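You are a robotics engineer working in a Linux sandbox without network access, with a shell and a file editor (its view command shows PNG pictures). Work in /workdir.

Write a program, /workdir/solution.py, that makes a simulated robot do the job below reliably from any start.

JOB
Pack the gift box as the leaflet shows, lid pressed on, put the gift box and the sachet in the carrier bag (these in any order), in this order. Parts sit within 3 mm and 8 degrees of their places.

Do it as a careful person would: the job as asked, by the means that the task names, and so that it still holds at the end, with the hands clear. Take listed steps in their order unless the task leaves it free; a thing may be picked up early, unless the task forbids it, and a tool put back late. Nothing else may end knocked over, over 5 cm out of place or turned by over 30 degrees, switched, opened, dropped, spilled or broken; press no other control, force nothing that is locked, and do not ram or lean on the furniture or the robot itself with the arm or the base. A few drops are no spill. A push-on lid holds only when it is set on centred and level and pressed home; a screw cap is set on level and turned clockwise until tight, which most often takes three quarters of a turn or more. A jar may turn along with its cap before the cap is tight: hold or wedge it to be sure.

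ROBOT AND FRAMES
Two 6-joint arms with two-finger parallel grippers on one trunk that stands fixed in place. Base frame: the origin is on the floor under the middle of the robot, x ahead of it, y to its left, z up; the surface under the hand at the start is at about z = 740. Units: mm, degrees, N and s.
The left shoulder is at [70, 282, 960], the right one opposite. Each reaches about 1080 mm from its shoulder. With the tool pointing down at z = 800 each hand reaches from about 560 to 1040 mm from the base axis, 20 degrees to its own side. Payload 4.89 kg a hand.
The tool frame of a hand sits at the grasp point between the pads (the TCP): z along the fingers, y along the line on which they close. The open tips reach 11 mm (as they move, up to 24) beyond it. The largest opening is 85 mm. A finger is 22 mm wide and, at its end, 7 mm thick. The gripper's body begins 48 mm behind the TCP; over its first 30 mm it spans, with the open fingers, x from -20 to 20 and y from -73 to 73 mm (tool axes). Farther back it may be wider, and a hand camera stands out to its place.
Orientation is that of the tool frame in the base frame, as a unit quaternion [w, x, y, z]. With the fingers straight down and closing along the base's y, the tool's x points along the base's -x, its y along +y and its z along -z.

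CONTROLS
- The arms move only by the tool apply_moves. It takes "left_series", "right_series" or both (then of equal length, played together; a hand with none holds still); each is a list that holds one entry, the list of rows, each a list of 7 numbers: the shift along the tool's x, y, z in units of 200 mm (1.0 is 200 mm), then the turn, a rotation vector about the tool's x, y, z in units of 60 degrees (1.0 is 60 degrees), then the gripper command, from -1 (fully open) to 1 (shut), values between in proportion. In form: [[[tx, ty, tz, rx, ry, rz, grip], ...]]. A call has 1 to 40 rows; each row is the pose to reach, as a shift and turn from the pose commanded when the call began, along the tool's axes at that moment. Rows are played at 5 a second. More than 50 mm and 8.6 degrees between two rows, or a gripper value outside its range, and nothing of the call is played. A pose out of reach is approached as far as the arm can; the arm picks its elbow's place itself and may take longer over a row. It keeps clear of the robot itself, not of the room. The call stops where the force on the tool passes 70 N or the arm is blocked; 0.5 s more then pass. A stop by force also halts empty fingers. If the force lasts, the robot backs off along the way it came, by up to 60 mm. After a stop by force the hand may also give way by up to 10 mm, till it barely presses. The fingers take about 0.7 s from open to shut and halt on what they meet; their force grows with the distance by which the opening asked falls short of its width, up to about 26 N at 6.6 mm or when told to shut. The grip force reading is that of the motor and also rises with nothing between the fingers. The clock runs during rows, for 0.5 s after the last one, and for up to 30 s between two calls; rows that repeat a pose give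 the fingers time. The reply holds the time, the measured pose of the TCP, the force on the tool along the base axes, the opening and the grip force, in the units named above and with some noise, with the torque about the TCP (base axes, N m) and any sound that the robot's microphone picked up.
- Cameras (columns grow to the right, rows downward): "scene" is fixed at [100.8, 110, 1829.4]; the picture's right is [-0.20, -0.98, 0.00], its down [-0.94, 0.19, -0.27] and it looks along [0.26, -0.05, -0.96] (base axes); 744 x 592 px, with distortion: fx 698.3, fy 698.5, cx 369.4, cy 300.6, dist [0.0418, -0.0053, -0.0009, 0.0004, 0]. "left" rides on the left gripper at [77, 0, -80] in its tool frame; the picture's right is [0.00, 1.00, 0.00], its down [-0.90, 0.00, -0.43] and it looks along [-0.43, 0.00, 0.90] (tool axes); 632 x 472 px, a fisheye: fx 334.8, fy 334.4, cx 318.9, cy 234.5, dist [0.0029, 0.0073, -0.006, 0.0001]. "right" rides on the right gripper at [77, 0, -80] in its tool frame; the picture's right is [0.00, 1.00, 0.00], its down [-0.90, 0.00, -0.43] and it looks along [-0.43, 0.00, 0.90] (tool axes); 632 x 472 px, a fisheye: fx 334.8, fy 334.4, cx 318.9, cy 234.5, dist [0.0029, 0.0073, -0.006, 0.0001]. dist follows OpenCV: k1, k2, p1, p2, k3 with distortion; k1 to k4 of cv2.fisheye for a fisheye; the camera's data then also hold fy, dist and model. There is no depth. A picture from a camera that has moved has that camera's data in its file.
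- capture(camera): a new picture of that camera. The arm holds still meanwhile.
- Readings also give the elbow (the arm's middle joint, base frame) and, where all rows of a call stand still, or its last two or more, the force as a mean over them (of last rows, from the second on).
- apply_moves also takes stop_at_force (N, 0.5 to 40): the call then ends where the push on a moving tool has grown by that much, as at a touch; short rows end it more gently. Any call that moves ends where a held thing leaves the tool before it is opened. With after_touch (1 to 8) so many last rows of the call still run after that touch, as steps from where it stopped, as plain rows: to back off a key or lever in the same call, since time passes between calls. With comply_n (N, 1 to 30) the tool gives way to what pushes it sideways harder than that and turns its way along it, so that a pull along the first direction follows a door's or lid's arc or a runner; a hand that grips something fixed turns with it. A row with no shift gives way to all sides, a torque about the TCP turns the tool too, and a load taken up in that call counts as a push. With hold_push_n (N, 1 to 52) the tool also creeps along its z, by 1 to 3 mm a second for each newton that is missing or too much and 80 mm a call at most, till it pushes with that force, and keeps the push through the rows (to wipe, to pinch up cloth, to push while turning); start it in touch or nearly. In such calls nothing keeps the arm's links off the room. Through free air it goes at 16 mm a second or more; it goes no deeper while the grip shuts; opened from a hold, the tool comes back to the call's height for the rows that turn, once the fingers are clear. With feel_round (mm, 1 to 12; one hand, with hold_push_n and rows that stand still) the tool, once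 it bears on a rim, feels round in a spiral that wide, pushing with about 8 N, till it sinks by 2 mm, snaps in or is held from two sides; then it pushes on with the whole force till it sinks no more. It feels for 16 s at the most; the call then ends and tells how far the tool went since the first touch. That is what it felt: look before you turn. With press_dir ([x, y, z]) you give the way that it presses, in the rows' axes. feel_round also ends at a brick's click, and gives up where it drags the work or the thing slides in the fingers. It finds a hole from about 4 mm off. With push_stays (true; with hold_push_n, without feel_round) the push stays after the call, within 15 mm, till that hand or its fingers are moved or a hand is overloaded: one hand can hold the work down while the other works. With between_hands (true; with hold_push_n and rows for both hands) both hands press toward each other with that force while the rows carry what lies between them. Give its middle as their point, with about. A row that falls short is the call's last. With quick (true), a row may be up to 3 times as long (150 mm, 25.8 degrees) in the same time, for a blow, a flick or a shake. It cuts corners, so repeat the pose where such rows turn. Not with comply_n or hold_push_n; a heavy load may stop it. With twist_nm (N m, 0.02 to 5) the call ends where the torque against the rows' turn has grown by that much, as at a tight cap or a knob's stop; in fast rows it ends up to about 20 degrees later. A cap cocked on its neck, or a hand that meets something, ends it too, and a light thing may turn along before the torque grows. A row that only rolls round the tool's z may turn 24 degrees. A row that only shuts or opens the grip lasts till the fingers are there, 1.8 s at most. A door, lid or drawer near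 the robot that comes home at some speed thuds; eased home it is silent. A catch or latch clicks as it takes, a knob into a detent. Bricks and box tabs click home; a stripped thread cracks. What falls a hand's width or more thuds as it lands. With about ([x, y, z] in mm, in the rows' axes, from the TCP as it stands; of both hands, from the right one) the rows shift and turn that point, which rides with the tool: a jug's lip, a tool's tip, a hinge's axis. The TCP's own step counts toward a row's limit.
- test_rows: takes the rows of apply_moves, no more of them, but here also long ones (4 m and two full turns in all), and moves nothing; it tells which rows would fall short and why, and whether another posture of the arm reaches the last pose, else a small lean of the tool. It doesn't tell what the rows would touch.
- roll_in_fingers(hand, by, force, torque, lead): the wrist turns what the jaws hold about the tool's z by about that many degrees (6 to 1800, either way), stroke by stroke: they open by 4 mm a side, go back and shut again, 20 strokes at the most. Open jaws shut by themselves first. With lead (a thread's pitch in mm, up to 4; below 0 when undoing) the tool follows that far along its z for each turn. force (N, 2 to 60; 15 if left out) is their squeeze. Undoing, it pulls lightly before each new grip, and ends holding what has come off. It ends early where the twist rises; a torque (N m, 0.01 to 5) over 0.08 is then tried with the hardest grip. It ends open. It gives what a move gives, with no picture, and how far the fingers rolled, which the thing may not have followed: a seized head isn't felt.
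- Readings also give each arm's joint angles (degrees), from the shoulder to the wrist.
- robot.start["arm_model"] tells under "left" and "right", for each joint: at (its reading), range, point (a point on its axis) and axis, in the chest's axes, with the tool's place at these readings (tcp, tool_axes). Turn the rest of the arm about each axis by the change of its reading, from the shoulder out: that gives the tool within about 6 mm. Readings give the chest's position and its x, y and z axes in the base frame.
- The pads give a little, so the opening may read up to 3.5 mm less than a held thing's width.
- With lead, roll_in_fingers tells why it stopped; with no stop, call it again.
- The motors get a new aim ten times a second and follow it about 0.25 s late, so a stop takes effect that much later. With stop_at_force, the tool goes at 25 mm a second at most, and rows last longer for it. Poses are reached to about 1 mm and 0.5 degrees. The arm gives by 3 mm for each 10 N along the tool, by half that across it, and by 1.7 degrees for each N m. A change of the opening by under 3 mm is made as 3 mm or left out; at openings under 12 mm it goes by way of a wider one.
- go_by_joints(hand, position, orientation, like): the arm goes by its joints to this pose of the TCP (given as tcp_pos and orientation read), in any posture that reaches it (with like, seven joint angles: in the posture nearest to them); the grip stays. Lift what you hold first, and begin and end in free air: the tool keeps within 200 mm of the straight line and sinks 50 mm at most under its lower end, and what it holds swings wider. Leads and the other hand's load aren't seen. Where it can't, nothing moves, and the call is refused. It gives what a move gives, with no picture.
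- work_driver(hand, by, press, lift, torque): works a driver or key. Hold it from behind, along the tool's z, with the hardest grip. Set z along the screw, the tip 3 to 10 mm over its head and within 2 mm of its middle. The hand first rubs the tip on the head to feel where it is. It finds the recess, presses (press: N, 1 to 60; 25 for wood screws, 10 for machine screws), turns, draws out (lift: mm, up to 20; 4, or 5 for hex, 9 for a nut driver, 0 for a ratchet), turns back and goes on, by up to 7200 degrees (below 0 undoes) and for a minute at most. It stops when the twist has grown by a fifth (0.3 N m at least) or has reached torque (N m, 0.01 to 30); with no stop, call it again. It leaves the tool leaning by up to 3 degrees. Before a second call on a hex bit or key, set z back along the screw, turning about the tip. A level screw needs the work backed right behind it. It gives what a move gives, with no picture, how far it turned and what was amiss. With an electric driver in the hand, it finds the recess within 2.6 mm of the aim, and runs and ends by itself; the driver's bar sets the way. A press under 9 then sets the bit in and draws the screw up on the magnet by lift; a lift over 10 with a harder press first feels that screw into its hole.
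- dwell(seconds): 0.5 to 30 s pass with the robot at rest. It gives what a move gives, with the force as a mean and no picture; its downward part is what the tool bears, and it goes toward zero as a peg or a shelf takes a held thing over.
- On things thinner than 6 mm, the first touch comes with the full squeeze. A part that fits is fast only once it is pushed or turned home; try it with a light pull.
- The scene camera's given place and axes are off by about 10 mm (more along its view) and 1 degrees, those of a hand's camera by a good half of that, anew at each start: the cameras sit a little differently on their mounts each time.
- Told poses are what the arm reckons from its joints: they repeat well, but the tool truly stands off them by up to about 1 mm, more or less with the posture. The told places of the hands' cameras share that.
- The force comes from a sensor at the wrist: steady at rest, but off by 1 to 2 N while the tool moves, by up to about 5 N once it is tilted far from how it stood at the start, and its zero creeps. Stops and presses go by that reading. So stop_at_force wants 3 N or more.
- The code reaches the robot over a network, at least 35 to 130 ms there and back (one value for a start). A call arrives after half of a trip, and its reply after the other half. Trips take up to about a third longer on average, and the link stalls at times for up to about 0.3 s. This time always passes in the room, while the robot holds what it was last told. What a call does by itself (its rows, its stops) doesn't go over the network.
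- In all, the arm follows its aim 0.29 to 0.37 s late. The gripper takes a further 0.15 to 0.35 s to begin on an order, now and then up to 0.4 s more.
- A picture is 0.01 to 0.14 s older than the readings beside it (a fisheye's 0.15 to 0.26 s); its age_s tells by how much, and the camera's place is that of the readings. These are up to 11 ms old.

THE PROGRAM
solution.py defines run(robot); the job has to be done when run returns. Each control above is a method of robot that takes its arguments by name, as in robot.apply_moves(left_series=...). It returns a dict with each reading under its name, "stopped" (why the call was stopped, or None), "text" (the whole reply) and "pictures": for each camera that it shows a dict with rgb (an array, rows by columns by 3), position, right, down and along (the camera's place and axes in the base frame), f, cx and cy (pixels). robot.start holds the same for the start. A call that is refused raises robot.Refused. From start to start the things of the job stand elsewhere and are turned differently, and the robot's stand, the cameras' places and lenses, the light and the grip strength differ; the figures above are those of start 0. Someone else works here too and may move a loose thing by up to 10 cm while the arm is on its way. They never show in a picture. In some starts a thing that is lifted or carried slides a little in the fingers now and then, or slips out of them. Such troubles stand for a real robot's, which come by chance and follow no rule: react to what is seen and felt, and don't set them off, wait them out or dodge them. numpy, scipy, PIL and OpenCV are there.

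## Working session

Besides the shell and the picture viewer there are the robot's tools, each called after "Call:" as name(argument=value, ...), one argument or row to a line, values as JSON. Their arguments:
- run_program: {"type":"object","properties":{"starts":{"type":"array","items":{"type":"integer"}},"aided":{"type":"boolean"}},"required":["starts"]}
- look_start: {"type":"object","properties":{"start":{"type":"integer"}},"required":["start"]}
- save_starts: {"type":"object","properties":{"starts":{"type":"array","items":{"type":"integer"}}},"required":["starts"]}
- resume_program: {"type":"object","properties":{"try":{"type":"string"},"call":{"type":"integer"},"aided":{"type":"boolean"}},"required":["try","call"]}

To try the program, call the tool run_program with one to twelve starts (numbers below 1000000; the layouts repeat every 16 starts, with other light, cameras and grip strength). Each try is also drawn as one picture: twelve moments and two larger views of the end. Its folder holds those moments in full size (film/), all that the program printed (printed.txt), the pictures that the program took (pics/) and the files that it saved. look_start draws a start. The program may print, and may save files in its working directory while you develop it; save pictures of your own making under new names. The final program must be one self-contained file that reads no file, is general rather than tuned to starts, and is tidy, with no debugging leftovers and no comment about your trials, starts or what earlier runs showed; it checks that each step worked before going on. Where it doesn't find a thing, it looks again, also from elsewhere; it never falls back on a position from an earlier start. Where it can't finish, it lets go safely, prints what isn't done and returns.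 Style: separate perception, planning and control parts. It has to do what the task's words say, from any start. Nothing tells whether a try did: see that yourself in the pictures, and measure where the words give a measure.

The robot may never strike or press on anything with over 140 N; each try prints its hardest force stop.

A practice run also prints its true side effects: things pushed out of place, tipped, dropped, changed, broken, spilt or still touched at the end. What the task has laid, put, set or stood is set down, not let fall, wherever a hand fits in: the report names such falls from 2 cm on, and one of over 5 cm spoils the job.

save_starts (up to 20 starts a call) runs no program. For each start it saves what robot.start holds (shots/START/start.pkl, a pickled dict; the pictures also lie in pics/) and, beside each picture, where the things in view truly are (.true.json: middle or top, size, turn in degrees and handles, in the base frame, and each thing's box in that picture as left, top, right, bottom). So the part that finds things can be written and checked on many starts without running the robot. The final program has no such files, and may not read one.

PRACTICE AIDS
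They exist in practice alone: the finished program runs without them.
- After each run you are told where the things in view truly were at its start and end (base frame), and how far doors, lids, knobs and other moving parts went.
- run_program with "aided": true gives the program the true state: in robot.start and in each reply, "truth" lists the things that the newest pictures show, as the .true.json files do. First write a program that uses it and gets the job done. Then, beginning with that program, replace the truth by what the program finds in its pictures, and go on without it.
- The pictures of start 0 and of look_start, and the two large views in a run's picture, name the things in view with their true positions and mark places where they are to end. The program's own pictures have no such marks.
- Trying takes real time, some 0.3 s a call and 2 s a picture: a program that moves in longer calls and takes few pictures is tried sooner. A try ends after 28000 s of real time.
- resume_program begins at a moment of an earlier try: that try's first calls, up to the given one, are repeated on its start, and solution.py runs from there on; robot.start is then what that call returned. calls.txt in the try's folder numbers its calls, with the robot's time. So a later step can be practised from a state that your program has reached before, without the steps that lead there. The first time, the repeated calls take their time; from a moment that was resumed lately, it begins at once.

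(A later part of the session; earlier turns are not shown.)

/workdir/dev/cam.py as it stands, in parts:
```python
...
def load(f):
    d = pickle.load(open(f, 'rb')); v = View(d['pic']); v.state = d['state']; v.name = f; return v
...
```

```bash
cd /workdir; cat dev/lib.py | head -120; cat dev/brief.sh; cat dev/x_flat.py; cat dev/xbuild.sh
```

```text
import glob, pickle, json, sys, time, os
src = ''.join(open(f).read() for f in sorted(glob.glob('/workdir/dev/p[0-9]*_*.py')))
exec(compile(src, 'sol', 'exec'), globals())
np.set_printoptions(precision=2, suppress=True, linewidth=170)
NAMES = {'gift box': 'box', 'black box insert': 'insert', 'mini face cream pot': 'face cream', 'mini clay mask pot': 'clay mask', 'mini night cream pot': 'night cream', 'pink guest soap': 'soap', 'small thank-you tag': 'tag', 'gold box lid': 'lid', 'sachet': 'sachet', 'carrier bag': 'bag'}
def truth_of(s):
    out = {}
    for c in ('scene', 'left', 'right'):
        for t in json.load(open(f'/workdir/shots/{s % 16}/pics/000_{c}.true.json'))['things']:
            if t['name'] in NAMES: out.setdefault(NAMES[t['name']], t)
    return out
def tpose(t): return pose(t['centre']) @ turn(Z, t.get('yaw', -90))
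def toolpose(st, h):
    q = st[h + '_orientation']; return pose(st[h + '_tcp_pos'], Rotation.from_quat(list(q[1:]) + [q[0]]).as_matrix())
def loadview(f, cam, w=85):
    d = pickle.load(open(f, 'rb'))
    if 'png' in d['pic']: d['pic']['rgb'] = cv2.imdecode(d['pic']['png'], 1)
    v = View(d['pic'], cam[d['side']] if isinstance(cam, dict) else cam, d.get('opening', w)); v.rgb = d['pic']['rgb']; v.truth = d.get('truth'); v.side = d.get('side'); return v
def overlay(view, items, scale=3, size=None, centre=None, gamma=0.8, blocks=()):
    im = cv2.resize((255 * np.clip(view.raw / 255, 0, 1) ** gamma).astype(np.uint8)[..., ::-1].copy(), None, fx=scale, fy=scale, interpolation=cv2.INTER_CUBIC)
    for shape, T in items:
        e = find_edges(view, shape, T, 1.5, blocks)
        for uv, w, o in zip(view.pixels(e.points), e.weight / e.expected, e.offset):
            cv2.circle(im, tuple(int(round(x * 4)) for x in (uv + 0.5) * scale - 0.5), 4, (0, 255, 0) if w > 0.3 and abs(o) < 1 else (0, 0, 255), -1, shift=2)
    if size:
        c = (view.pixels(items[0][1][:3, 3]) if centre is None else np.array(centre)) * scale
        im = cv2.getRectSubPix(im, size, (float(c[0]), float(c[1])))
    return im
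def mosaic(ims, cols, f='/tmp/a.png'):
    ims = list(ims)
    while len(ims) % cols: ims.append(ims[0] * 0)
    cv2.imwrite(f, np.vstack([np.hstack(ims[k:k + cols]) for k in range(0, len(ims), cols)]))
def survey_dir(s): return glob.glob(f'/workdir/runs/0[01][09]_start{s}')[0]
def survey(s, cams=None):
    cams = cams or {'left': Camera(), 'right': Camera()}
    V = [loadview(f, cams) for f in sorted(glob.glob(survey_dir(s) + '/v*.pkl'))]
    tr = {}
    for v in V:
        for t in v.truth:
            tr.setdefault({**NAMES, 'gift kit board': 'mat', 'gift box leaflet': 'leaflet'}.get(t['name'], t['name']), t)
    return cams, V[:7], V[7:], tr
def calibrated(s):
    c = pickle.load(open('/workdir/dev/cal_survey.pkl', 'rb'))[s]
    return survey(s, {h: Camera(T, margin=2) for h, T in c.items()})
def true_pose(n, t):
    T = tpose(t)
    if n == 'mat': T[2, 3] = 743
    if n == 'leaflet': T = shift(-23, 0, 1) @ T @ turn(X, 60)
    return T
QUIET = [True]
def LOG(*a, **k):
    if not QUIET[0]: print(*a, **k)
def ERR(name, T): return T[:3, 3].round(1)
def true_world(s):
    """World from the survey pictures of start s (16..31)."""
    f = f'/workdir/dev/world{s}.pkl'
    w = World()
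    if not os.path.exists(f):
        cams, VL, VR, tr = calibrated(s)
        balance_colours(cams['left'], VL[:4], [(250, 600), (-100, 350)])
        for n in ('mat', 'leaflet'): w.poses[n] = true_pose(n, tr[n])
        w.poses['bag'] = true_pose('bag', tr['bag'])
        for n in ['box', 'insert', 'lid', 'sachet', 'clay mask', 'night cream', 'soap', 'face cream', 'tag']:
            assert w.find(n, VL, w.areas(tr[n]['centre'])[(1 if n in ('box', 'insert', 'lid', 'sachet') else 0):]), n
        pickle.dump(w.poses, open(f, 'wb'))
    w.poses = pickle.load(open(f, 'rb')); w.side_wall = w.poses['bag'][1, 3] - 262
    return w
def run_cams(d):
    """Cameras as calibrated in a run's log."""
    import re
    cams = {'left': Camera(), 'right': Camera()}
    for l in open(d + '/log.txt'):
        if l.startswith('calibrated'):
            a = [np.array(x.split(), float) for x in re.findall(r'\[([-\d\.\s]+)\]', l)[:3]]
            cams[l.split()[1]] = Camera(pose(a[0][:3], twist(a[0])[:3, :3]), a[2], 2.0)
    return cams
def run_views(d, nums, cams=None):
    cams = cams or run_cams(d)
    return [loadview(f'{d}/v{n:03d}.pkl', cams) for n in nums]
def truths(V):
    tr = {}
    for v in V:
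        for t in v.truth or []:
            tr[{**NAMES, 'gift kit board': 'mat', 'gift box leaflet': 'leaflet'}.get(t['name'], t['name'])] = t
    return tr
#!/bin/sh
# brief.sh run_dir : key lines only
grep -E "TROUBLE|PECK|snapped|BAG|SEAT|calibrat|heard|real|left the tool|blocked" runs/$1/log.txt | sed -E 's/^(#[0-9]+) t[0-9.]+ (left|right) /\1 \2/; s/stopped in row.*(left the tool|blocked).*/\1/' | cut -c1-${2:-130}

def run(robot):
    world = World(); sk = Skills(robot, world)
    sk.leave_start()
    hand = sk.hands['left']
    hand.glide(tool_down((360, 150, 1000), -90, 15), 45); hand.look()
    t = _TRUE['tag']; c = np.array(t['centre'])
    hand.fingers(16)
    A = pose(c) @ turn(Z, t['yaw']) @ SEATING_GRASPS['tag'][0].T
    if abs(wrap(lean_and_yaw(A)[1] + 90)) > 90: A = A @ turn(Z, 180)
    hand.glide(shift(z=70) @ A, 40); hand.glide(shift(z=20) @ A); hand.feel(A, 5); hand.fingers(0)
    hand.glide(shift(z=60) @ A); hand.look()
    others = [np.array(v['centre'][:2]) for k, v in _TRUE.items() if k not in ('tag', 'mat')]
    m = np.array(_TRUE['mat']['centre'][:2])
    spot = max((m + (x, y) for x in range(-80, 81, 10) for y in range(60, 220, 10)), key=lambda p: min(np.linalg.norm(p - o) for o in others + [c[:2]]))
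    B = tool_down((*spot, A[2, 3] + 12), 0) @ turn(X, 35)
    hand.glide(shift(z=50) @ B, 30); hand.glide(B); hand.fingers(30); hand.glide(shift(z=70) @ B)
    hand.glide(tool_down((*spot, 860), 0)); hand.look()
    for lean, squeeze in ((0, 33), (30, 33), (-45, 32.5), (30, 31), (-30, 33), (0, 0)):
        t = _TRUE['tag']; c = np.array(t['centre']); LOG('>>> tag', t)
        yaw = wrap(t['yaw'] + 90, 180)
        R = tool_down((0, 0, 0), yaw, lean)
        along = turn(Z, yaw)[:3, 0]
        corner = np.array([0, 0, tip_reach(34)]) + (11 * np.sign(-R[2, 0]) * X if lean else 0)
        spot = np.array([c[0], c[1], 746.0]) + along * 14 * (np.sign(lean) or 1)
        A = shift(*(spot - R[:3, :3] @ corner)) @ R
        hand.fingers(44)
        hand.glide(shift(z=70) @ A, 30); hand.look()
        hand.glide(shift(z=10) @ A); hand.look()
        hand.feel(shift(z=-6) @ A, 3.5)
        LOG('>>> touch', lean, hand.T[:3, 3] - A[:3, 3])
        try:
            hand.fingers(squeeze)
            hand.borne()
            hand.glide(shift(z=30) @ hand.T, 10); hand.look()
            LOG('>>> lifted', _TRUE['tag'], hand.opening, hand.squeeze)
            if hand.squeeze > 0.7:
                B = hand.T
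                hand.glide(shift(z=70) @ B); hand.glide(pose(hand.T[:3, 3]) @ tool_down((0, 0, 0), yaw, -lean or 40)); hand.look()
                LOG('>>> turned', _TRUE['tag'], hand.opening, hand.squeeze)
                hand.glide(shift(z=70) @ B); hand.glide(shift(z=-20) @ B)
                hand.feel(shift(z=-35) @ B, 3)
        except Trouble as e: LOG('>>>', e)
        try:
            hand.fingers(44)
            hand.glide(shift(z=70) @ hand.T); hand.look()
        except Trouble as e: LOG('>>>', e)
#!/bin/sh
cd /workdir && cat dev/p[0-7]_*.py dev/x_$1.py dev/dbg.py > solution.py && python -c "import ast;ast.parse(open('solution.py').read())"
```

```bash
cd /workdir; sed -n 470,519p runs/019_start13/log.txt | cut -c1-200; echo ......; sed -n 548,640p runs/019_start13/log.txt | cut -c1-200 | grep -v "^#.*capture"
```

```text
#346 t582.7 right  [434.0, -391.5, 789.0] F [-0.3, 1.2, -1.4] w 65.5 0.1  
#347 t584.4 right  [434.5, -391.5, 820.6] F [-0.4, 0.2, -1.1] w 65.5 0.0  
#348 t586.5 right  [434.5, -391.5, 820.5] F [-0.1, 0.3, -1.1] w 0.0 28.1  
#349 t591.2 right  [433.4, -391.3, 1010.6] F [-0.6, 0.2, -1.5] w 0.0 28.3  
===== put the sachet into the bag 0 
#351 t598.0 right  [433.7, -311.0, 1036.5] F [-1.0, -0.1, -1.6] w 0.0 28.3  
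#352 t601.1 right  [433.1, -293.7, 1041.8] F [-0.5, 0.0, -1.2] w 0.0 28.4  
#353 capture right
#355 t602.7 right  [432.9, -220.3, 1005.7] F [-0.6, -0.1, -0.6] w 0.0 28.3  
#356 capture right
#358 t609.6 right  [433.2, -275.4, 1043.4] F [-0.4, 0.4, -1.8] w 0.0 28.5  
#359 t612.9 right  [433.3, -289.2, 1051.9] F [-0.7, 0.6, -1.3] w 0.0 28.0  
#360 capture right
bag refit 3 [np.float64(0.73), np.float64(0.74)] 465 col 0.83 moved [ 0.6  -0.1   0.11] err [ 1.9 -0.3  0.5] tilt 0.0
sachet transfers 1 [('right', 0.9, True)]
#364 t622.2 right  [381.5, 26.9, 905.1] F [-1.5, 0.9, -1.3] w 0.0 27.5  
#365 t628.1 right  [558.3, 255.5, 903.7] F [-1.0, 0.2, -1.0] w 0.0 28.2  
#366 capture right
sachet refit 1 [np.float64(0.11), np.float64(0.12), np.float64(0.04)] 106 col 0.02 moved [-6.18  0.07 -0.14] err [-80.8   0.3  41.5] tilt 0.0
TROUBLE the sachet is not where it was w366.pkl
===== put the sachet into the bag 1 recover
#368 t635.3 right  [482.6, 58.5, 932.4] F [-0.7, 1.3, -1.0] w 0.0 28.2  
#369 t641.8 right  [416.4, -110.6, 959.5] F [-0.4, 0.8, -1.2] w 0.0 28.0  
#370 capture right
#372 t644.2 right  [416.9, 78.8, 961.9] F [-0.7, 0.2, -1.0] w 0.0 27.8  
#373 capture right
#375 t646.6 right  [436.2, 268.9, 961.1] F [-0.5, 0.6, -0.9] w 0.0 28.0  
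#376 capture right
#378 t652.5 right  [423.5, 267.6, 959.7] F [-0.8, 0.4, -1.1] w 0.0 28.6  
#379 capture right
#381 t655.3 right  [400.3, -0.5, 961.2] F [-0.8, 1.0, -1.1] w 0.0 28.4  
#382 capture right
#384 t660.0 right  [457.1, 212.3, 961.7] F [-0.7, 0.1, -0.5] w 0.0 28.2  
#385 capture right
#387 t666.7 right  [544.2, 222.5, 888.2] F [-0.7, 0.7, -0.2] w 0.0 28.2  
#388 t668.8 right  [550.8, 224.7, 882.1] F [-0.3, 0.6, -1.1] w 0.0 27.9  
#389 capture right
#391 t673.8 right  [528.7, 255.3, 884.5] F [-1.1, 0.0, -1.0] w 0.0 28.1  
#392 capture right
#394 t679.5 right  [538.8, 286.4, 882.5] F [-0.7, 0.8, -0.2] w 0.0 28.3  
#395 capture right
sachet refit 9 [np.float64(0.8), np.float64(0.73)] 806 col 0.89 moved [ 0.68  0.21 -1.4 ] err [1.1 1.1 0. ] tilt 99.1
===== put the sachet into the bag 1 
#397 t689.1 right  [436.0, -292.6, 1045.6] F [-0.8, 0.5, -0.9] w 0.0 28.2  
#398 capture right
#400 t690.8 right  [434.4, -221.1, 1005.6] F [-0.3, 0.1, -0.6] w 0.0 27.8  
#401 capture right
#403 t697.9 right  [433.7, -278.4, 1043.8] F [-1.7, 0.5, -0.4] w 0.0 27.9  
#404 t701.0 right  [434.0, -288.9, 1051.4] F [-1.2, 1.1, -0.7] w 0.0 27.8  
#405 capture right
......
#432 t748.7 left  [445.3, 269.9, 961.1] F [-0.8, -0.4, 0.4] w 60.4 0.0  
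#435 t753.9 left  [425.3, 265.3, 959.3] F [0.2, 0.4, 0.0] w 60.4 0.0  
#438 t757.0 left  [400.8, -7.5, 961.7] F [-0.1, 0.3, 0.1] w 60.4 0.1  
#441 t761.4 left  [456.5, 211.7, 961.8] F [-0.5, -0.2, -0.2] w 60.4 0.1  
#444 t768.1 left  [623.6, 229.4, 887.8] F [-0.7, 0.4, 0.1] w 60.4 0.2  
#445 t770.2 left  [637.6, 229.8, 882.7] F [-1.6, 0.2, -0.1] w 60.4 0.0  
#448 t775.0 left  [604.3, 249.5, 884.0] F [0.2, 0.4, -0.2] w 60.4 0.0  
#451 t780.2 left  [610.5, 287.0, 881.7] F [-0.1, -0.2, 0.2] w 60.4 0.1  
sachet refit 9 [np.float64(0.77), np.float64(0.74)] 811 col 0.94 moved [ 0.24  0.04 -0.48] err [-0.1  0.6 -0. ] tilt 99.1
===== put the sachet into the bag 2 
#454 t788.3 left  [272.0, 691.4, 1080.2] F [0.0, -0.2, 0.0] w 60.4 0.2  
#456 t794.1 right  [434.2, -293.3, 1041.8] F [-1.6, 0.7, -0.2] w 0.0 28.1  
#459 t795.7 right  [433.7, -220.3, 1006.0] F [-1.6, 0.9, -0.8] w 0.0 28.1  
#462 t802.6 right  [433.6, -276.4, 1043.6] F [-1.3, 1.4, -0.5] w 0.0 28.4  
#463 t805.7 right  [434.7, -289.7, 1051.7] F [-1.0, 0.3, -1.0] w 0.0 28.2  
bag refit 3 [np.float64(0.75), np.float64(0.74)] 464 col 0.83 moved [-0.12  0.05  0.04] err [ 1.9 -0.   0.5] tilt 0.0
sachet transfers 0 []
sachet transfers 357 [('left', 8.2, False), ('left', 8.3, False), ('right', 8.6, False), ('left', 8.4, False)]
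#466 t818.8 right  [309.0, -403.7, 1069.5] F [-1.0, 0.7, -1.1] w 0.0 28.1  
#470 t824.3 left  [618.4, 270.2, 862.6] F [0.3, 0.8, 0.4] w 60.4 0.0  
sachet refit 1 [np.float64(0.85), np.float64(0.67)] 110 col 0.86 moved [ 0.45 -1.37 -0.12] err [ 0.3 -0.8 -0.1] tilt 99.1
sachet newest 0.67 110
#472 t826.0 left  [618.4, 270.3, 862.6] F [0.4, 0.8, 0.4] w 85.2 0.2  
#474 t832.0 left  [607.3, 256.4, 840.0] F [-0.2, 0.7, 0.1] w 85.2 0.0  
sachet refit 2 [np.float64(0.86), np.float64(0.64)] 220 col 0.91 moved [-0.42  1.33  1.68] err [-0.1  0.5  1.5] tilt 99.3
sachet newest 0.85 110
#476 t833.8 left  [599.6, 255.2, 797.5] F [0.3, 0.6, -0.1] w 85.2 0.0  
sachet refit 3 [np.float64(0.86), np.float64(0.64)] 330 col 0.92 moved [0.02 0.   0.07] err [-0.1  0.5  1.6] tilt 99.4
sachet newest 0.86 110
#478 t836.5 left {'stop_at_force': 6} [595.3, 255.3, 767.4] F [-0.5, 0.2, 0.4] M [-0.03, -0.06, 0.0] w 85.2 0.0  
#479 t838.0 left  [595.6, 255.3, 769.0] F [-0.1, -0.1, 3.5] w 68.8 6.0  
TRUTH sachet [619.0, 257.0, 752.0] -> [618.0, 257.0, 776.0] 99
#480 t839.6 left  [595.5, 255.5, 792.6] F [0.1, 0.5, -0.1] w 68.4 4.8  
sachet lifted, error [0.44 0.   1.29 0.   0.19 0.  ]
TRUTH sachet [618.0, 257.0, 776.0] -> [370.0, -13.0, 783.0] 99
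#482 t844.4 left  [353.7, 3.4, 798.9] F [-0.2, 0.8, -0.4] w 68.4 4.3  
sachet in hand [-0.05 -0.05  0.22 -0.14 -0.01 -0.01] s 0.38 81
TRUTH sachet [370.0, -13.0, 783.0] -> [371.0, -15.0, 767.0] 99
#484 t845.8 left  [354.7, 0.9, 783.8] F [-0.5, 0.7, -0.6] w 68.4 4.4  
TRUTH sachet [371.0, -15.0, 767.0] -> [371.0, -15.0, 760.0] 99
#485 t847.8 left {'stop_at_force': 3.5} [354.7, 0.8, 774.6] F [0.3, -0.5, -0.4] M [0.06, 0.03, 0.0] w 68.4 4.7 stopped in row 7 (left hand): the force on the tool changed by as much as was asked; the 
#486 t849.5 left  [354.7, 0.9, 774.7] F [0.2, -0.4, 0.2] w 83.5 0.0  
#487 t851.8 left  [360.7, -5.0, 829.4] F [0.6, 0.8, -0.3] w 83.5 0.2  
sachet transfers 0 []
sachet transfers 537 [('left', 3.5, False), ('left', 3.5, False), ('left', 3.5, False), ('left', 3.7, False)]
#491 t866.1 left  [362.4, -24.1, 869.2] F [-0.1, 0.9, 0.7] w 83.5 0.2  
sachet refit 1 [np.float64(0.83), np.float64(0.49)] 110 col 0.77 moved [-0.85  0.1   1.65] err [-0.4 -0.1  0.5] tilt 99.0
sachet newest 0.83 110
#493 t867.3 left  [362.4, -24.1, 869.1] F [0.2, 1.1, 0.7] w 83.5 0.1  
#495 t874.9 left  [403.7, -50.1, 816.7] F [-0.2, 0.5, 1.1] w 83.5 0.1  
sachet refit 2 [np.float64(0.72), np.float64(0.55)] 214 col 0.77 moved [ 0.97  0.07 -1.58] err [ 0.6  0.  -1.1] tilt 99.1
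sachet newest 0.69 104
#497 t876.8 left  [379.7, -23.1, 789.1] F [0.1, -0.1, 0.3] w 83.5 0.0  
sachet refit 3 [np.float64(0.74), np.float64(0.62)] 318 col 0.78 moved [0.58 0.03 0.21] err [ 1.2  0.  -0.9] tilt 99.1
sachet newest 0.65 104
#499 t879.5 left {'stop_at_force': 6} [363.5, -6.7, 771.9] F [0.6, -0.4, 0.4] M [0.04, 0.08, -0.03] w 83.5 0.1  
#500 t881.2 left  [363.8, -7.0, 772.8] F [1.1, -0.6, 3.4] w 68.8 5.4  
TRUTH sachet [370.0, -14.0, 759.0] -> [370.0, -13.0, 783.0] 99
#501 t882.9 left  [363.6, -6.5, 796.9] F [-0.4, 0.8, -0.7] w 68.8 4.9  
sachet lifted, error [-0.28  0.    1.48 -0.    0.08  0.  ]
#503 t888.5 left  [362.2, -6.1, 804.6] F [0.6, 0.3, 0.5] w 68.8 5.2  
sachet in hand [-1.49 -0.08  6.89  0.13 -6.72 -0.16] s 0.61 30
#505 t889.8 left  [357.4, -1.3, 795.6] F [0.3, 0.2, -0.2] w 68.8 4.7  
#506 t892.0 left {'stop_at_force': 3.5} [357.8, -1.6, 785.1] F [1.1, 1.0, 0.7] M [0.0, 0.23, -0.11] w 68.4 5.3 stopped in row 8 (left hand): the force on the tool changed by as much as was asked; the 
TRUTH sachet [367.0, -11.0, 796.0] -> [365.0, -8.0, 794.0] 0
#507 t893.5 left  [357.7, -1.6, 785.7] F [0.5, 0.7, 0.9] w 83.2 0.1  
#508 t895.8 left  [334.2, 22.2, 828.8] F [0.3, 0.5, 0.2] w 83.2 0.0  
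sachet transfers 1 [('right', 0.2, True)]
#510 t905.1 left  [270.4, 690.2, 1068.3] F [-0.4, 0.5, -0.6] w 83.2 0.0  
#511 t906.2 left  [269.9, 690.6, 1080.2] F [-0.8, -0.1, 0.0] w 83.2 0.0  
#515 t910.3 right  [362.5, -6.2, 905.1] F [-0.7, 0.2, -0.8] w 0.0 28.2  
sachet refit 1 [np.float64(0.91), np.float64(0.87)] 106 col 0.82 moved [-5.76  6.01  0.08] err [ 0.7 -1.2 -0.4] tilt 0.0
sachet newest 0.91 106
```

```bash
cd /workdir; sed -n 495,640p runs/019_start1/log.txt | cut -c1-200 | grep -v "^#.*capture"
```

```text
bag refit 3 [np.float64(0.74), np.float64(0.74)] 420 col 0.86 moved [ 1.57  0.02 -0.03] err [-0.5  0.7  0.5] tilt 0.0
sachet transfers 0 []
sachet transfers 419 [('left', 8.1, False), ('left', 8.1, False), ('left', 8.2, False), ('left', 8.2, False)]
#381 t653.0 right  [310.3, -403.8, 1069.6] F [0.6, 0.5, -0.3] w 0.0 27.8  
#385 t658.5 left  [652.8, 284.1, 862.0] F [-0.3, 0.0, 0.4] w 0.0 27.8  
sachet refit 1 [np.float64(0.84), np.float64(0.69)] 110 col 0.84 moved [ 0.35 -0.97  0.04] err [ 0.  -0.3 -0.1] tilt 99.1
sachet newest 0.72 110
#387 t660.7 left  [652.8, 284.1, 862.1] F [-0.3, 0.2, -0.1] w 85.2 0.1  
#389 t666.8 left  [646.4, 297.5, 846.3] F [-0.8, 0.9, 0.7] w 85.2 0.1  
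sachet refit 2 [np.float64(0.8), np.float64(0.69)] 220 col 0.90 moved [ 0.01 -0.13  0.05] err [ 0.  -0.5 -0. ] tilt 99.1
sachet newest 0.68 110
#391 t668.9 left  [639.3, 299.5, 801.8] F [-0.7, 0.6, 0.4] w 85.2 0.1  
sachet refit 3 [np.float64(0.8), np.float64(0.6)] 334 col 0.93 moved [-0.09 -0.35  0.7 ] err [-0.  -0.8  0.7] tilt 98.8
sachet newest 0.81 112
#393 t671.6 left {'stop_at_force': 6} [634.4, 299.0, 772.3] F [-0.6, 1.4, 0.5] M [-0.15, -0.09, 0.05] w 85.2 0.1  
#394 t673.4 left  [634.6, 298.9, 773.1] F [0.1, 1.3, 2.4] w 68.1 5.0  
#395 t674.7 left  [634.3, 298.9, 796.8] F [-0.8, 0.7, -0.4] w 66.0 0.0 stopped in row 4 (left hand): the held thing left the tool; the commanded pose is now the measured one ['stopped in row 4 (left h
#396 t676.5 left  [634.3, 298.9, 796.9] F [-0.5, 0.8, -0.7] w 63.3 0.1  
#397 t678.2 left  [634.3, 298.9, 796.9] F [-0.7, 0.5, -0.5] w 60.0 0.0  
TROUBLE what the hand held has slipped out w397.pkl
===== put the sachet into the bag 1 recover
#398 t680.6 left {'stop_at_force': 8} [638.6, 296.5, 828.4] F [-1.4, 1.1, -0.5] M [-0.13, -0.17, 0.02] w 60.0 0.1  
#400 t685.7 left  [454.7, -78.8, 958.3] F [-0.8, 1.2, -0.7] w 60.0 0.0  
#403 t688.2 left  [455.8, 109.8, 961.1] F [-0.7, -0.2, 0.2] w 60.0 0.0  
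#406 t690.8 left  [475.4, 300.2, 960.8] F [-0.4, 0.2, 0.3] w 60.0 0.1  
#409 t696.2 left  [460.5, 311.7, 960.0] F [0.3, 0.6, 0.1] w 60.0 0.0  
#412 t699.4 left  [439.0, 31.1, 960.3] F [-0.5, 0.4, 0.5] w 60.0 0.0  
#415 t704.0 left  [496.1, 243.4, 962.1] F [-0.1, 0.2, 0.0] w 60.0 0.0  
#418 t710.8 left  [649.4, 261.4, 889.0] F [-0.8, 0.6, -0.4] w 60.0 0.0  
#419 t712.9 left  [662.2, 263.2, 881.6] F [-0.7, 0.2, 0.0] w 60.0 0.0  
#422 t718.1 left  [639.9, 294.1, 884.5] F [0.4, 0.2, -0.1] w 60.0 0.0  
#425 t723.4 left  [662.4, 325.2, 882.5] F [0.3, 0.6, 0.1] w 60.0 0.1  
sachet refit 9 [np.float64(0.82), np.float64(0.75)] 746 col 0.95 moved [-0.05 -0.06  0.01] err [ 0.4 -0.7 -0.2] tilt 99.1
===== put the sachet into the bag 1 
#428 t731.0 left  [270.1, 689.6, 1081.1] F [0.0, 0.6, 0.4] w 60.0 0.0  
#430 t736.9 right  [482.2, -292.6, 1042.0] F [-0.2, 0.4, 1.1] w 0.0 27.5  
#433 t738.7 right  [482.4, -219.8, 1005.9] F [-0.1, 1.0, 1.6] w 0.0 27.1  
#436 t745.7 right  [482.7, -276.2, 1043.9] F [0.4, 0.8, 0.1] w 0.0 27.0  
#437 t748.9 right  [482.6, -288.2, 1051.3] F [0.5, 0.7, 0.6] w 0.0 27.6  
bag refit 3 [np.float64(0.77), np.float64(0.75)] 420 col 0.86 moved [-0.05 -0.16  0.  ] err [-0.6  0.5  0.5] tilt 0.0
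sachet transfers 0 []
sachet transfers 419 [('left', 8.2, False), ('left', 8.2, False), ('left', 8.3, False), ('left', 8.4, False)]
#440 t762.4 right  [309.6, -402.8, 1069.3] F [0.5, 0.6, 0.2] w 0.0 27.4  
#444 t767.9 left  [651.7, 280.9, 863.8] F [-0.6, 0.3, 0.6] w 60.0 0.1  
sachet refit 1 [np.float64(0.87), np.float64(0.67)] 110 col 0.82 moved [-0.19  0.07  0.14] err [ 0.2 -0.6 -0. ] tilt 99.1
sachet newest 0.72 110
#446 t769.8 left  [651.7, 280.8, 863.8] F [-0.6, 0.1, 0.3] w 85.2 0.0  
#448 t775.9 left  [644.4, 298.0, 839.9] F [-0.7, 0.6, 0.3] w 85.2 0.0  
sachet refit 2 [np.float64(0.78), np.float64(0.62)] 220 col 0.92 moved [-0.17 -0.49  0.  ] err [-0.  -1.1 -0. ] tilt 99.1
sachet newest 0.58 110
#450 t777.9 left  [637.8, 298.5, 795.7] F [-0.5, 0.7, 1.0] w 85.2 0.1  
sachet refit 3 [np.float64(0.78), np.float64(0.59)] 332 col 0.94 moved [0.08 0.09 0.02] err [ 0.1 -1.  -0. ] tilt 99.1
sachet newest 0.53 112
#452 t780.6 left {'stop_at_force': 6} [633.1, 300.6, 766.3] F [-0.1, 1.1, 0.9] M [-0.13, -0.02, 0.03] w 85.2 0.0  
#453 t782.2 left  [633.3, 300.5, 767.6] F [-0.5, 0.3, 3.6] w 68.4 5.8  
TRUTH sachet [656.0, 295.0, 752.0] -> [656.0, 295.0, 776.0] 99
#454 t783.9 left  [632.9, 300.5, 791.2] F [-0.2, 1.4, -1.3] w 68.1 4.2  
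sachet lifted, error [ 0.14 -0.    1.48  0.   -0.06  0.  ]
TRUTH sachet [656.0, 295.0, 776.0] -> [395.0, -43.0, 785.0] 99
#456 t790.0 left  [377.7, -26.3, 800.3] F [-0.1, 0.7, -0.9] w 68.1 4.5  
sachet in hand [-6.23 -0.17  9.01 -0.72 -8.7   0.8 ] s 0.45 85
TRUTH sachet [395.0, -43.0, 785.0] -> [394.0, -41.0, 779.0] 108
#458 t791.5 left  [378.5, -26.2, 797.5] F [-1.5, 1.1, 0.0] w 68.1 4.9  
TRUTH sachet [394.0, -41.0, 779.0] -> [393.0, -42.0, 761.0] 105
#459 t794.5 left {'stop_at_force': 3.5} [377.9, -26.8, 779.1] F [-1.2, 1.3, 0.1] M [-0.11, -0.16, 0.0] w 68.1 5.2  
#460 t796.0 left  [377.9, -26.8, 779.1] F [-1.2, 1.4, 0.9] w 83.7 0.0  
#461 t798.5 left  [390.4, -38.2, 831.4] F [-1.8, 1.3, -0.1] w 83.7 0.0  
sachet transfers 0 []
sachet transfers 484 [('left', 3.4, False), ('left', 3.5, False), ('left', 3.5, False), ('left', 3.6, False)]
#465 t813.5 left  [385.6, -52.5, 869.3] F [-0.4, -0.5, 0.3] w 83.7 0.1  
sachet refit 1 [np.float64(0.83), np.float64(0.63)] 110 col 0.81 moved [-2.48  1.52  1.43] err [-1.3 -0.1  0.3] tilt 98.8
sachet newest 0.83 110
#467 t815.0 left  [385.6, -52.5, 869.5] F [-0.4, -0.4, 0.3] w 83.7 0.1  
#469 t822.8 left  [428.5, -74.2, 817.4] F [-2.9, 1.8, 0.2] w 83.7 0.1  
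sachet refit 2 [np.float64(0.74), np.float64(0.67)] 214 col 0.79 moved [ 0.94  0.05 -1.36] err [-0.4 -0.  -1.1] tilt 99.1
sachet newest 0.70 104
#471 t824.8 left  [401.7, -50.5, 788.8] F [-2.7, 1.6, 0.1] w 83.7 0.1  
sachet refit 3 [np.float64(0.74), np.float64(0.66)] 318 col 0.78 moved [ 0.08 -0.17  0.09] err [-0.3 -0.2 -1. ] tilt 99.1
sachet newest 0.62 104
#473 t827.5 left {'stop_at_force': 6} [385.6, -32.5, 771.2] F [-3.0, 1.5, -0.1] M [0.02, -0.24, -0.17] w 83.7 0.0  
#474 t829.1 left  [385.6, -32.8, 771.9] F [-2.3, 1.3, 2.2] w 68.7 4.9  
TRUTH sachet [393.0, -40.0, 759.0] -> [392.0, -39.0, 783.0] 99
#475 t830.8 left  [385.1, -32.5, 796.5] F [-2.7, 1.7, -1.8] w 68.4 5.0  
sachet lifted, error [-0.1  -0.    0.25 -0.   -0.31 -0.  ]
#477 t836.3 left  [386.1, -35.9, 804.1] F [2.5, 0.2, -0.4] w 68.4 5.8  
sachet in hand [-5.09 -0.3  16.31 -0.1   1.62  0.48] s 0.72 45
#479 t837.8 left  [377.2, -25.0, 796.5] F [2.5, 0.3, -0.5] w 68.4 4.7  
#480 t840.9 left {'stop_at_force': 3.5} [376.5, -24.5, 779.4] F [2.4, 0.3, 0.5] M [-0.11, 0.17, -0.1] w 68.4 5.5 stopped in row 11 (left hand): the force on the tool changed by as much as was asked; t
#481 t842.7 left  [376.5, -24.4, 779.5] F [2.4, 0.5, 0.2] w 82.8 0.1  
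#482 t845.0 left  [348.0, 3.5, 817.4] F [2.4, -0.2, -0.2] w 83.1 0.0  
sachet transfers 2 [('right', 0.2, True), ('left', 1.8, True)]
#484 t854.4 left  [269.2, 689.8, 1000.4] F [0.3, 1.0, 0.0] w 83.1 0.0  
#485 t855.9 left  [270.3, 690.6, 1080.3] F [-0.3, 0.9, 0.0] w 83.1 0.0  
#489 t860.0 right  [385.5, -34.7, 905.0] F [0.5, -0.6, 0.2] w 0.0 27.2  
sachet refit 1 [np.float64(0.25), np.float64(0.26)] 106 col 0.85 moved [-0.3   7.21 -0.  ] err [ 9.8 -3.4 -0.5] tilt 0.0
TROUBLE the sachet is not where it was w490.pkl
===== put the sachet into the bag 2 recover
#492 t863.1 right  [472.4, -74.7, 958.4] F [0.2, 0.4, -0.2] w 0.0 27.2  
#495 t865.7 right  [464.0, 112.5, 961.8] F [0.7, -0.5, 0.5] w 0.0 27.4  
#498 t868.3 right  [485.2, 301.5, 961.5] F [-0.1, 0.1, 0.4] w 0.0 28.0  
#501 t873.7 right  [463.4, 296.9, 959.4] F [0.0, 0.6, -0.1] w 0.0 27.0  
#504 t876.9 right  [440.1, 25.0, 962.0] F [-0.1, 0.3, -0.3] w 0.0 27.4  
#507 t881.7 right  [494.3, 243.1, 962.3] F [0.2, -0.1, 0.2] w 0.0 27.3  
#510 t888.7 right  [418.6, -44.8, 888.8] F [0.5, 1.5, 0.8] w 0.0 27.3  
#511 t890.8 right  [413.4, -69.2, 881.9] F [0.2, 1.1, 0.4] w 0.0 27.5  
#514 t896.1 right  [380.7, -51.5, 884.5] F [1.1, -1.0, -1.4] w 0.0 27.4  
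#517 t901.3 right  [386.2, -12.4, 882.2] F [0.4, 0.3, -0.1] w 0.0 27.0  
sachet refit 9 [np.float64(0.57), np.float64(0.56)] 971 col 0.81 moved [-0.02 -0.04 -0.21] err [-1.5  0.9 -0.4] tilt 0.0
===== put the sachet into the bag 2 
#520 t906.7 right  [482.3, -293.2, 1041.9] F [0.1, 1.1, 0.0] w 0.0 27.2  
#523 t908.6 right  [482.5, -220.0, 1005.8] F [-0.5, 0.7, 1.1] w 0.0 27.0  
```

```bash
cd /workdir; grep -n "TRUTH sachet" runs/019_start13/log.txt | head -3; python3 - <<'E'
exec(open('/workdir/dev/lib.py').read())
import glob
last=None
for f in sorted(glob.glob('runs/019_start13/v*.pkl')):
    d=pickle.load(open(f,'rb'))
    for t in d['truth'] or []:
        if t['name']=='sachet' and (t['centre'],t.get('tilt'))!=last:
            last=(t['centre'],t.get('tilt')); print(f,last,t.get('yaw'))
        if t['name']=='sachet': seen=f
E
ls runs/019_start13 | grep -v pkl; cat runs/019_start13/printed.txt
```

```text
329:TRUTH sachet [545.0, 255.0, 794.0] -> [620.0, 255.0, 752.0] 99
593:TRUTH sachet [619.0, 257.0, 752.0] -> [618.0, 257.0, 776.0] 99
596:TRUTH sachet [618.0, 257.0, 776.0] -> [370.0, -13.0, 783.0] 99
runs/019_start13/v005.pkl ([545.0, 255.0, 794.0], 0) -88.0
runs/019_start13/v258.pkl ([620.0, 255.0, 752.0], 99) -88.0
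runs/019_start13/v427.pkl ([619.0, 257.0, 752.0], 99) -88.0
runs/019_start13/v483.pkl ([370.0, -13.0, 783.0], 99) -135.0
runs/019_start13/v492.pkl ([371.0, -15.0, 759.0], 99) -135.0
runs/019_start13/v504.pkl ([371.0, -15.0, 816.0], 1) -133.0
runs/019_start13/v516.pkl ([365.0, -8.0, 794.0], 0) -135.0
runs/019_start13/v528.pkl ([344.0, -133.0, 898.0], 0) -180.0
runs/019_start13/v531.pkl ([433.0, -276.0, 977.0], 0) -179.0
calls.txt
film
film.png
log.txt
pics
printed.txt
solution.py
Trying to put the sachet into the bag: the sachet is not where it was.
Trying to put the sachet into the bag: what the hand held has slipped out.
The job is done.
```

```bash
cd /workdir; sed -n 255,332p runs/019_start13/log.txt | cut -c1-200; python3 - <<'E'
exec(open('/workdir/dev/lib.py').read())
import glob
for f in sorted(glob.glob('runs/019_start13/v*.pkl')):
    d=pickle.load(open(f,'rb'))
    for t in d['truth'] or []:
        if t['name']=='sachet' and 150<int(f[-7:-4])<270: print(f,t['centre'],t.get('tilt'))
E
```

```text
night cream in hand [-0.44 -0.29 -0.48 -0.6  -0.48 -0.01] s 0.65 104
box refit 1 [np.float64(0.91), np.float64(0.86)] 236 col 0.85 moved [ 0.09 -0.31  0.15] err [1.7 0.6 0.1] tilt 0.0
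box newest 0.87 236
#207 t341.1 right  [492.8, -49.6, 829.7] F [-0.6, 0.8, -1.8] w 34.0 13.3  
#208 capture right
night cream in hand [-0.13 -0.03 -0.03  0.08 -0.41  0.  ] s 0.50 104
box refit 2 [np.float64(0.91), np.float64(0.83)] 486 col 0.88 moved [0.24 0.46 0.02] err [1.9 1.1 0.1] tilt 0.0
box newest 0.83 252
#209 t342.5 right  [492.9, -49.4, 826.4] F [-0.4, 0.9, -1.5] w 34.0 13.9  
#210 t343.6 right  [493.7, -49.5, 826.4] F [-0.1, 0.6, -1.8] w 34.0 14.0  
TRUTH night cream [494.0, -50.0, 797.0] -> [494.0, -50.0, 770.0] 1
#211 t347.3 right {'stop_at_force': 4.5} [493.6, -49.4, 800.0] F [-0.8, 0.3, 0.6] M [-0.01, -0.11, 0.04] w 34.0 13.6 stopped in row 16 (right hand): the force on the tool changed by as much as was ask
night cream PECK 0 0 short 0.6
#212 t349.0 right  [493.5, -49.4, 800.0] F [-0.6, 0.4, -0.2] w 43.9 0.0  
#213 t351.3 right  [492.6, -48.6, 854.8] F [-0.4, 0.9, -1.4] w 43.9 0.1  
#214 t353.0 right  [492.5, -48.5, 854.8] F [-0.3, 0.8, -1.6] w 70.0 0.1  
#215 capture right
night cream SEAT [ 0.64  0.52  1.45 -0.94  1.15  0.01] rise 1.9 s 0.68 95 col 0.86
===== pack the soap 0 
soap transfers 2 [('right', 0.7, True), ('left', 0.5, True)]
#219 t357.9 right  [468.2, 330.6, 871.8] F [-0.9, 0.4, -0.4] w 70.0 0.1  
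#220 capture right
soap refit 1 [np.float64(0.79), np.float64(0.79)] 122 col 1.01 moved [0.61 0.32 0.01] err [ 0.2  0.7 -0.3] tilt 0.0
soap newest 0.79 122
#221 t359.5 right  [468.3, 330.5, 871.8] F [-0.6, 0.3, -0.9] w 49.9 0.0  
#223 t365.4 right  [458.8, 337.4, 864.8] F [-1.0, 1.2, -1.0] w 49.9 0.0  
#224 capture right
soap refit 2 [np.float64(0.81), np.float64(0.78)] 254 col 1.01 moved [ 0.9  -0.66 -0.  ] err [ 1.1  0.1 -0.3] tilt 0.0
soap newest 0.83 132
#225 t367.2 right  [459.5, 337.2, 819.4] F [0.2, 0.8, -1.1] w 49.9 0.0  
#226 capture right
soap refit 3 [np.float64(0.83), np.float64(0.76)] 386 col 1.02 moved [-0.35 -0.37  1.27] err [ 0.7 -0.3  1. ] tilt 1.5
soap newest 0.86 132
#227 t369.9 right {'stop_at_force': 6} [460.0, 336.0, 791.3] F [-0.5, 1.0, -0.8] M [-0.13, -0.08, 0.01] w 49.9 0.0  
#228 t371.4 right  [460.0, 336.1, 791.4] F [-0.4, 1.2, -0.7] w 31.9 15.2  
TRUTH soap [460.0, 336.0, 760.0] -> [460.0, 336.0, 785.0] 0
#229 t373.1 right  [460.1, 336.1, 815.8] F [-1.0, 1.1, -2.6] w 31.9 15.5  
soap lifted, error [ 0.44  0.    0.38  0.   -0.01 -0.  ]
#231 t378.3 right  [494.7, -85.1, 880.6] F [0.0, 1.1, -1.2] w 31.9 15.2  
#232 capture right
soap in hand [ 0.36 -0.27 -0.07  0.12  0.64 -0.07] s 0.76 79
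box refit 1 [np.float64(0.85), np.float64(0.82)] 208 col 0.91 moved [-0.02  0.16 -0.11] err [1.2 0.8 0. ] tilt 0.0
box newest 0.83 208
#233 t380.1 right  [494.2, -84.6, 830.5] F [-0.3, 1.0, -1.2] w 31.9 15.0  
#234 capture right
soap in hand [ 0.28 -0.05 -0.39  0.05 -0.12 -0.1 ] s 0.87 80
box refit 2 [np.float64(0.85), np.float64(0.8)] 453 col 0.94 moved [0.17 0.06 0.05] err [1.4 0.9 0.1] tilt 0.0
box newest 0.77 245
#235 t381.4 right  [494.0, -83.7, 827.5] F [-0.8, 0.9, -1.1] w 31.9 15.2  
#236 t382.5 right  [494.5, -84.6, 827.4] F [-0.5, 1.0, -1.7] w 31.9 15.0  
TRUTH soap [494.0, -85.0, 797.0] -> [494.0, -85.0, 770.0] 1
#237 t386.2 right {'stop_at_force': 4.5} [493.8, -84.6, 801.2] F [-0.4, 0.9, -1.0] M [-0.11, -0.09, 0.02] w 31.9 15.3 stopped in row 15 (right hand): the force on the tool changed by as much as was as
soap PECK 0 0 short 1.1
#238 t387.7 right  [493.8, -84.5, 801.2] F [-0.8, 0.5, -1.4] w 42.4 0.2  
#239 t390.0 right  [494.7, -84.4, 855.8] F [-0.3, 1.2, -1.0] w 42.4 0.1  
#240 t391.6 right  [494.7, -84.4, 855.8] F [-0.1, 1.3, -0.9] w 70.3 0.0  
#241 capture right
soap SEAT [ 0.48  0.56  1.5  -0.99  1.27  0.34] rise 2.0 s 0.91 84 col 1.01
===== pack the tag 0 
tag transfers 2 [('right', 0.5, True), ('left', 0.7, True)]
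#245 t397.7 right  [392.9, 113.0, 878.5] F [-0.2, 0.0, -0.6] w 70.3 0.0  
#246 capture right
tag refit 1 [np.float64(0.89), np.float64(0.77)] 81 col 1.01 moved [ 2.46 -0.9  -0.05] err [ 2.  -0.7  0. ] tilt 0.0
tag newest 0.77 81
#247 t399.9 right  [392.9, 112.9, 878.6] F [-0.1, 0.1, -0.6] w 16.1 0.1  
#249 t405.5 right  [408.0, 111.9, 877.5] F [0.0, 0.9, -0.8] w 16.1 0.0  
#250 capture right
tag refit 2 [np.float64(0.92), np.float64(0.87)] 204 col 1.01 moved [-0.79  0.19  0.01] err [ 1.2 -0.5  0. ] tilt 0.0
tag newest 0.91 124
#251 t407.4 right  [407.2, 113.0, 832.5] F [-0.3, 0.9, -0.9] w 16.1 0.1  
#252 capture right
tag refit 3 [np.float64(0.91), np.float64(0.9)] 287 col 1.01 moved [0.22 0.03 0.06] err [ 1.5 -0.5  0.1] tilt 0.0
tag newest 0.93 83
#253 t410.1 right {'stop_at_force': 6} [407.6, 112.4, 802.2] F [-0.3, 0.7, -0.9] M [-0.09, -0.06, 0.03] w 16.1 0.1  
TRUTH sachet [545.0, 255.0, 794.0] -> [620.0, 255.0, 752.0] 99
#254 t411.8 right  [407.2, 112.4, 802.2] F [-2.9, 0.1, -1.2] w 1.9 28.5  
TRUTH tag [407.0, 113.0, 766.0] -> [408.0, 113.0, 792.0] 0
#255 t413.5 right  [407.9, 112.2, 827.4] F [-0.6, 0.9, -0.9] w 1.9 28.5  
runs/019_start13/v154.pkl [545.0, 255.0, 794.0] 0
runs/019_start13/v156.pkl [545.0, 255.0, 794.0] 0
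runs/019_start13/v163.pkl [545.0, 255.0, 794.0] 0
runs/019_start13/v170.pkl [545.0, 255.0, 794.0] 0
runs/019_start13/v174.pkl [545.0, 255.0, 794.0] 0
runs/019_start13/v176.pkl [545.0, 255.0, 794.0] 0
runs/019_start13/v182.pkl [545.0, 255.0, 794.0] 0
runs/019_start13/v194.pkl [545.0, 255.0, 794.0] 0
runs/019_start13/v198.pkl [545.0, 255.0, 794.0] 0
runs/019_start13/v200.pkl [545.0, 255.0, 794.0] 0
runs/019_start13/v206.pkl [545.0, 255.0, 794.0] 0
runs/019_start13/v208.pkl [545.0, 255.0, 794.0] 0
runs/019_start13/v215.pkl [545.0, 255.0, 794.0] 0
runs/019_start13/v220.pkl [545.0, 255.0, 794.0] 0
runs/019_start13/v224.pkl [545.0, 255.0, 794.0] 0
runs/019_start13/v226.pkl [545.0, 255.0, 794.0] 0
runs/019_start13/v232.pkl [545.0, 255.0, 794.0] 0
runs/019_start13/v234.pkl [545.0, 255.0, 794.0] 0
runs/019_start13/v241.pkl [545.0, 255.0, 794.0] 0
runs/019_start13/v246.pkl [545.0, 255.0, 794.0] 0
runs/019_start13/v250.pkl [545.0, 255.0, 794.0] 0
runs/019_start13/v252.pkl [545.0, 255.0, 794.0] 0
runs/019_start13/v258.pkl [620.0, 255.0, 752.0] 99
runs/019_start13/v260.pkl [620.0, 255.0, 752.0] 99
runs/019_start13/v267.pkl [620.0, 255.0, 752.0] 99
runs/019_start13/v269.pkl [620.0, 255.0, 752.0] 99
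```

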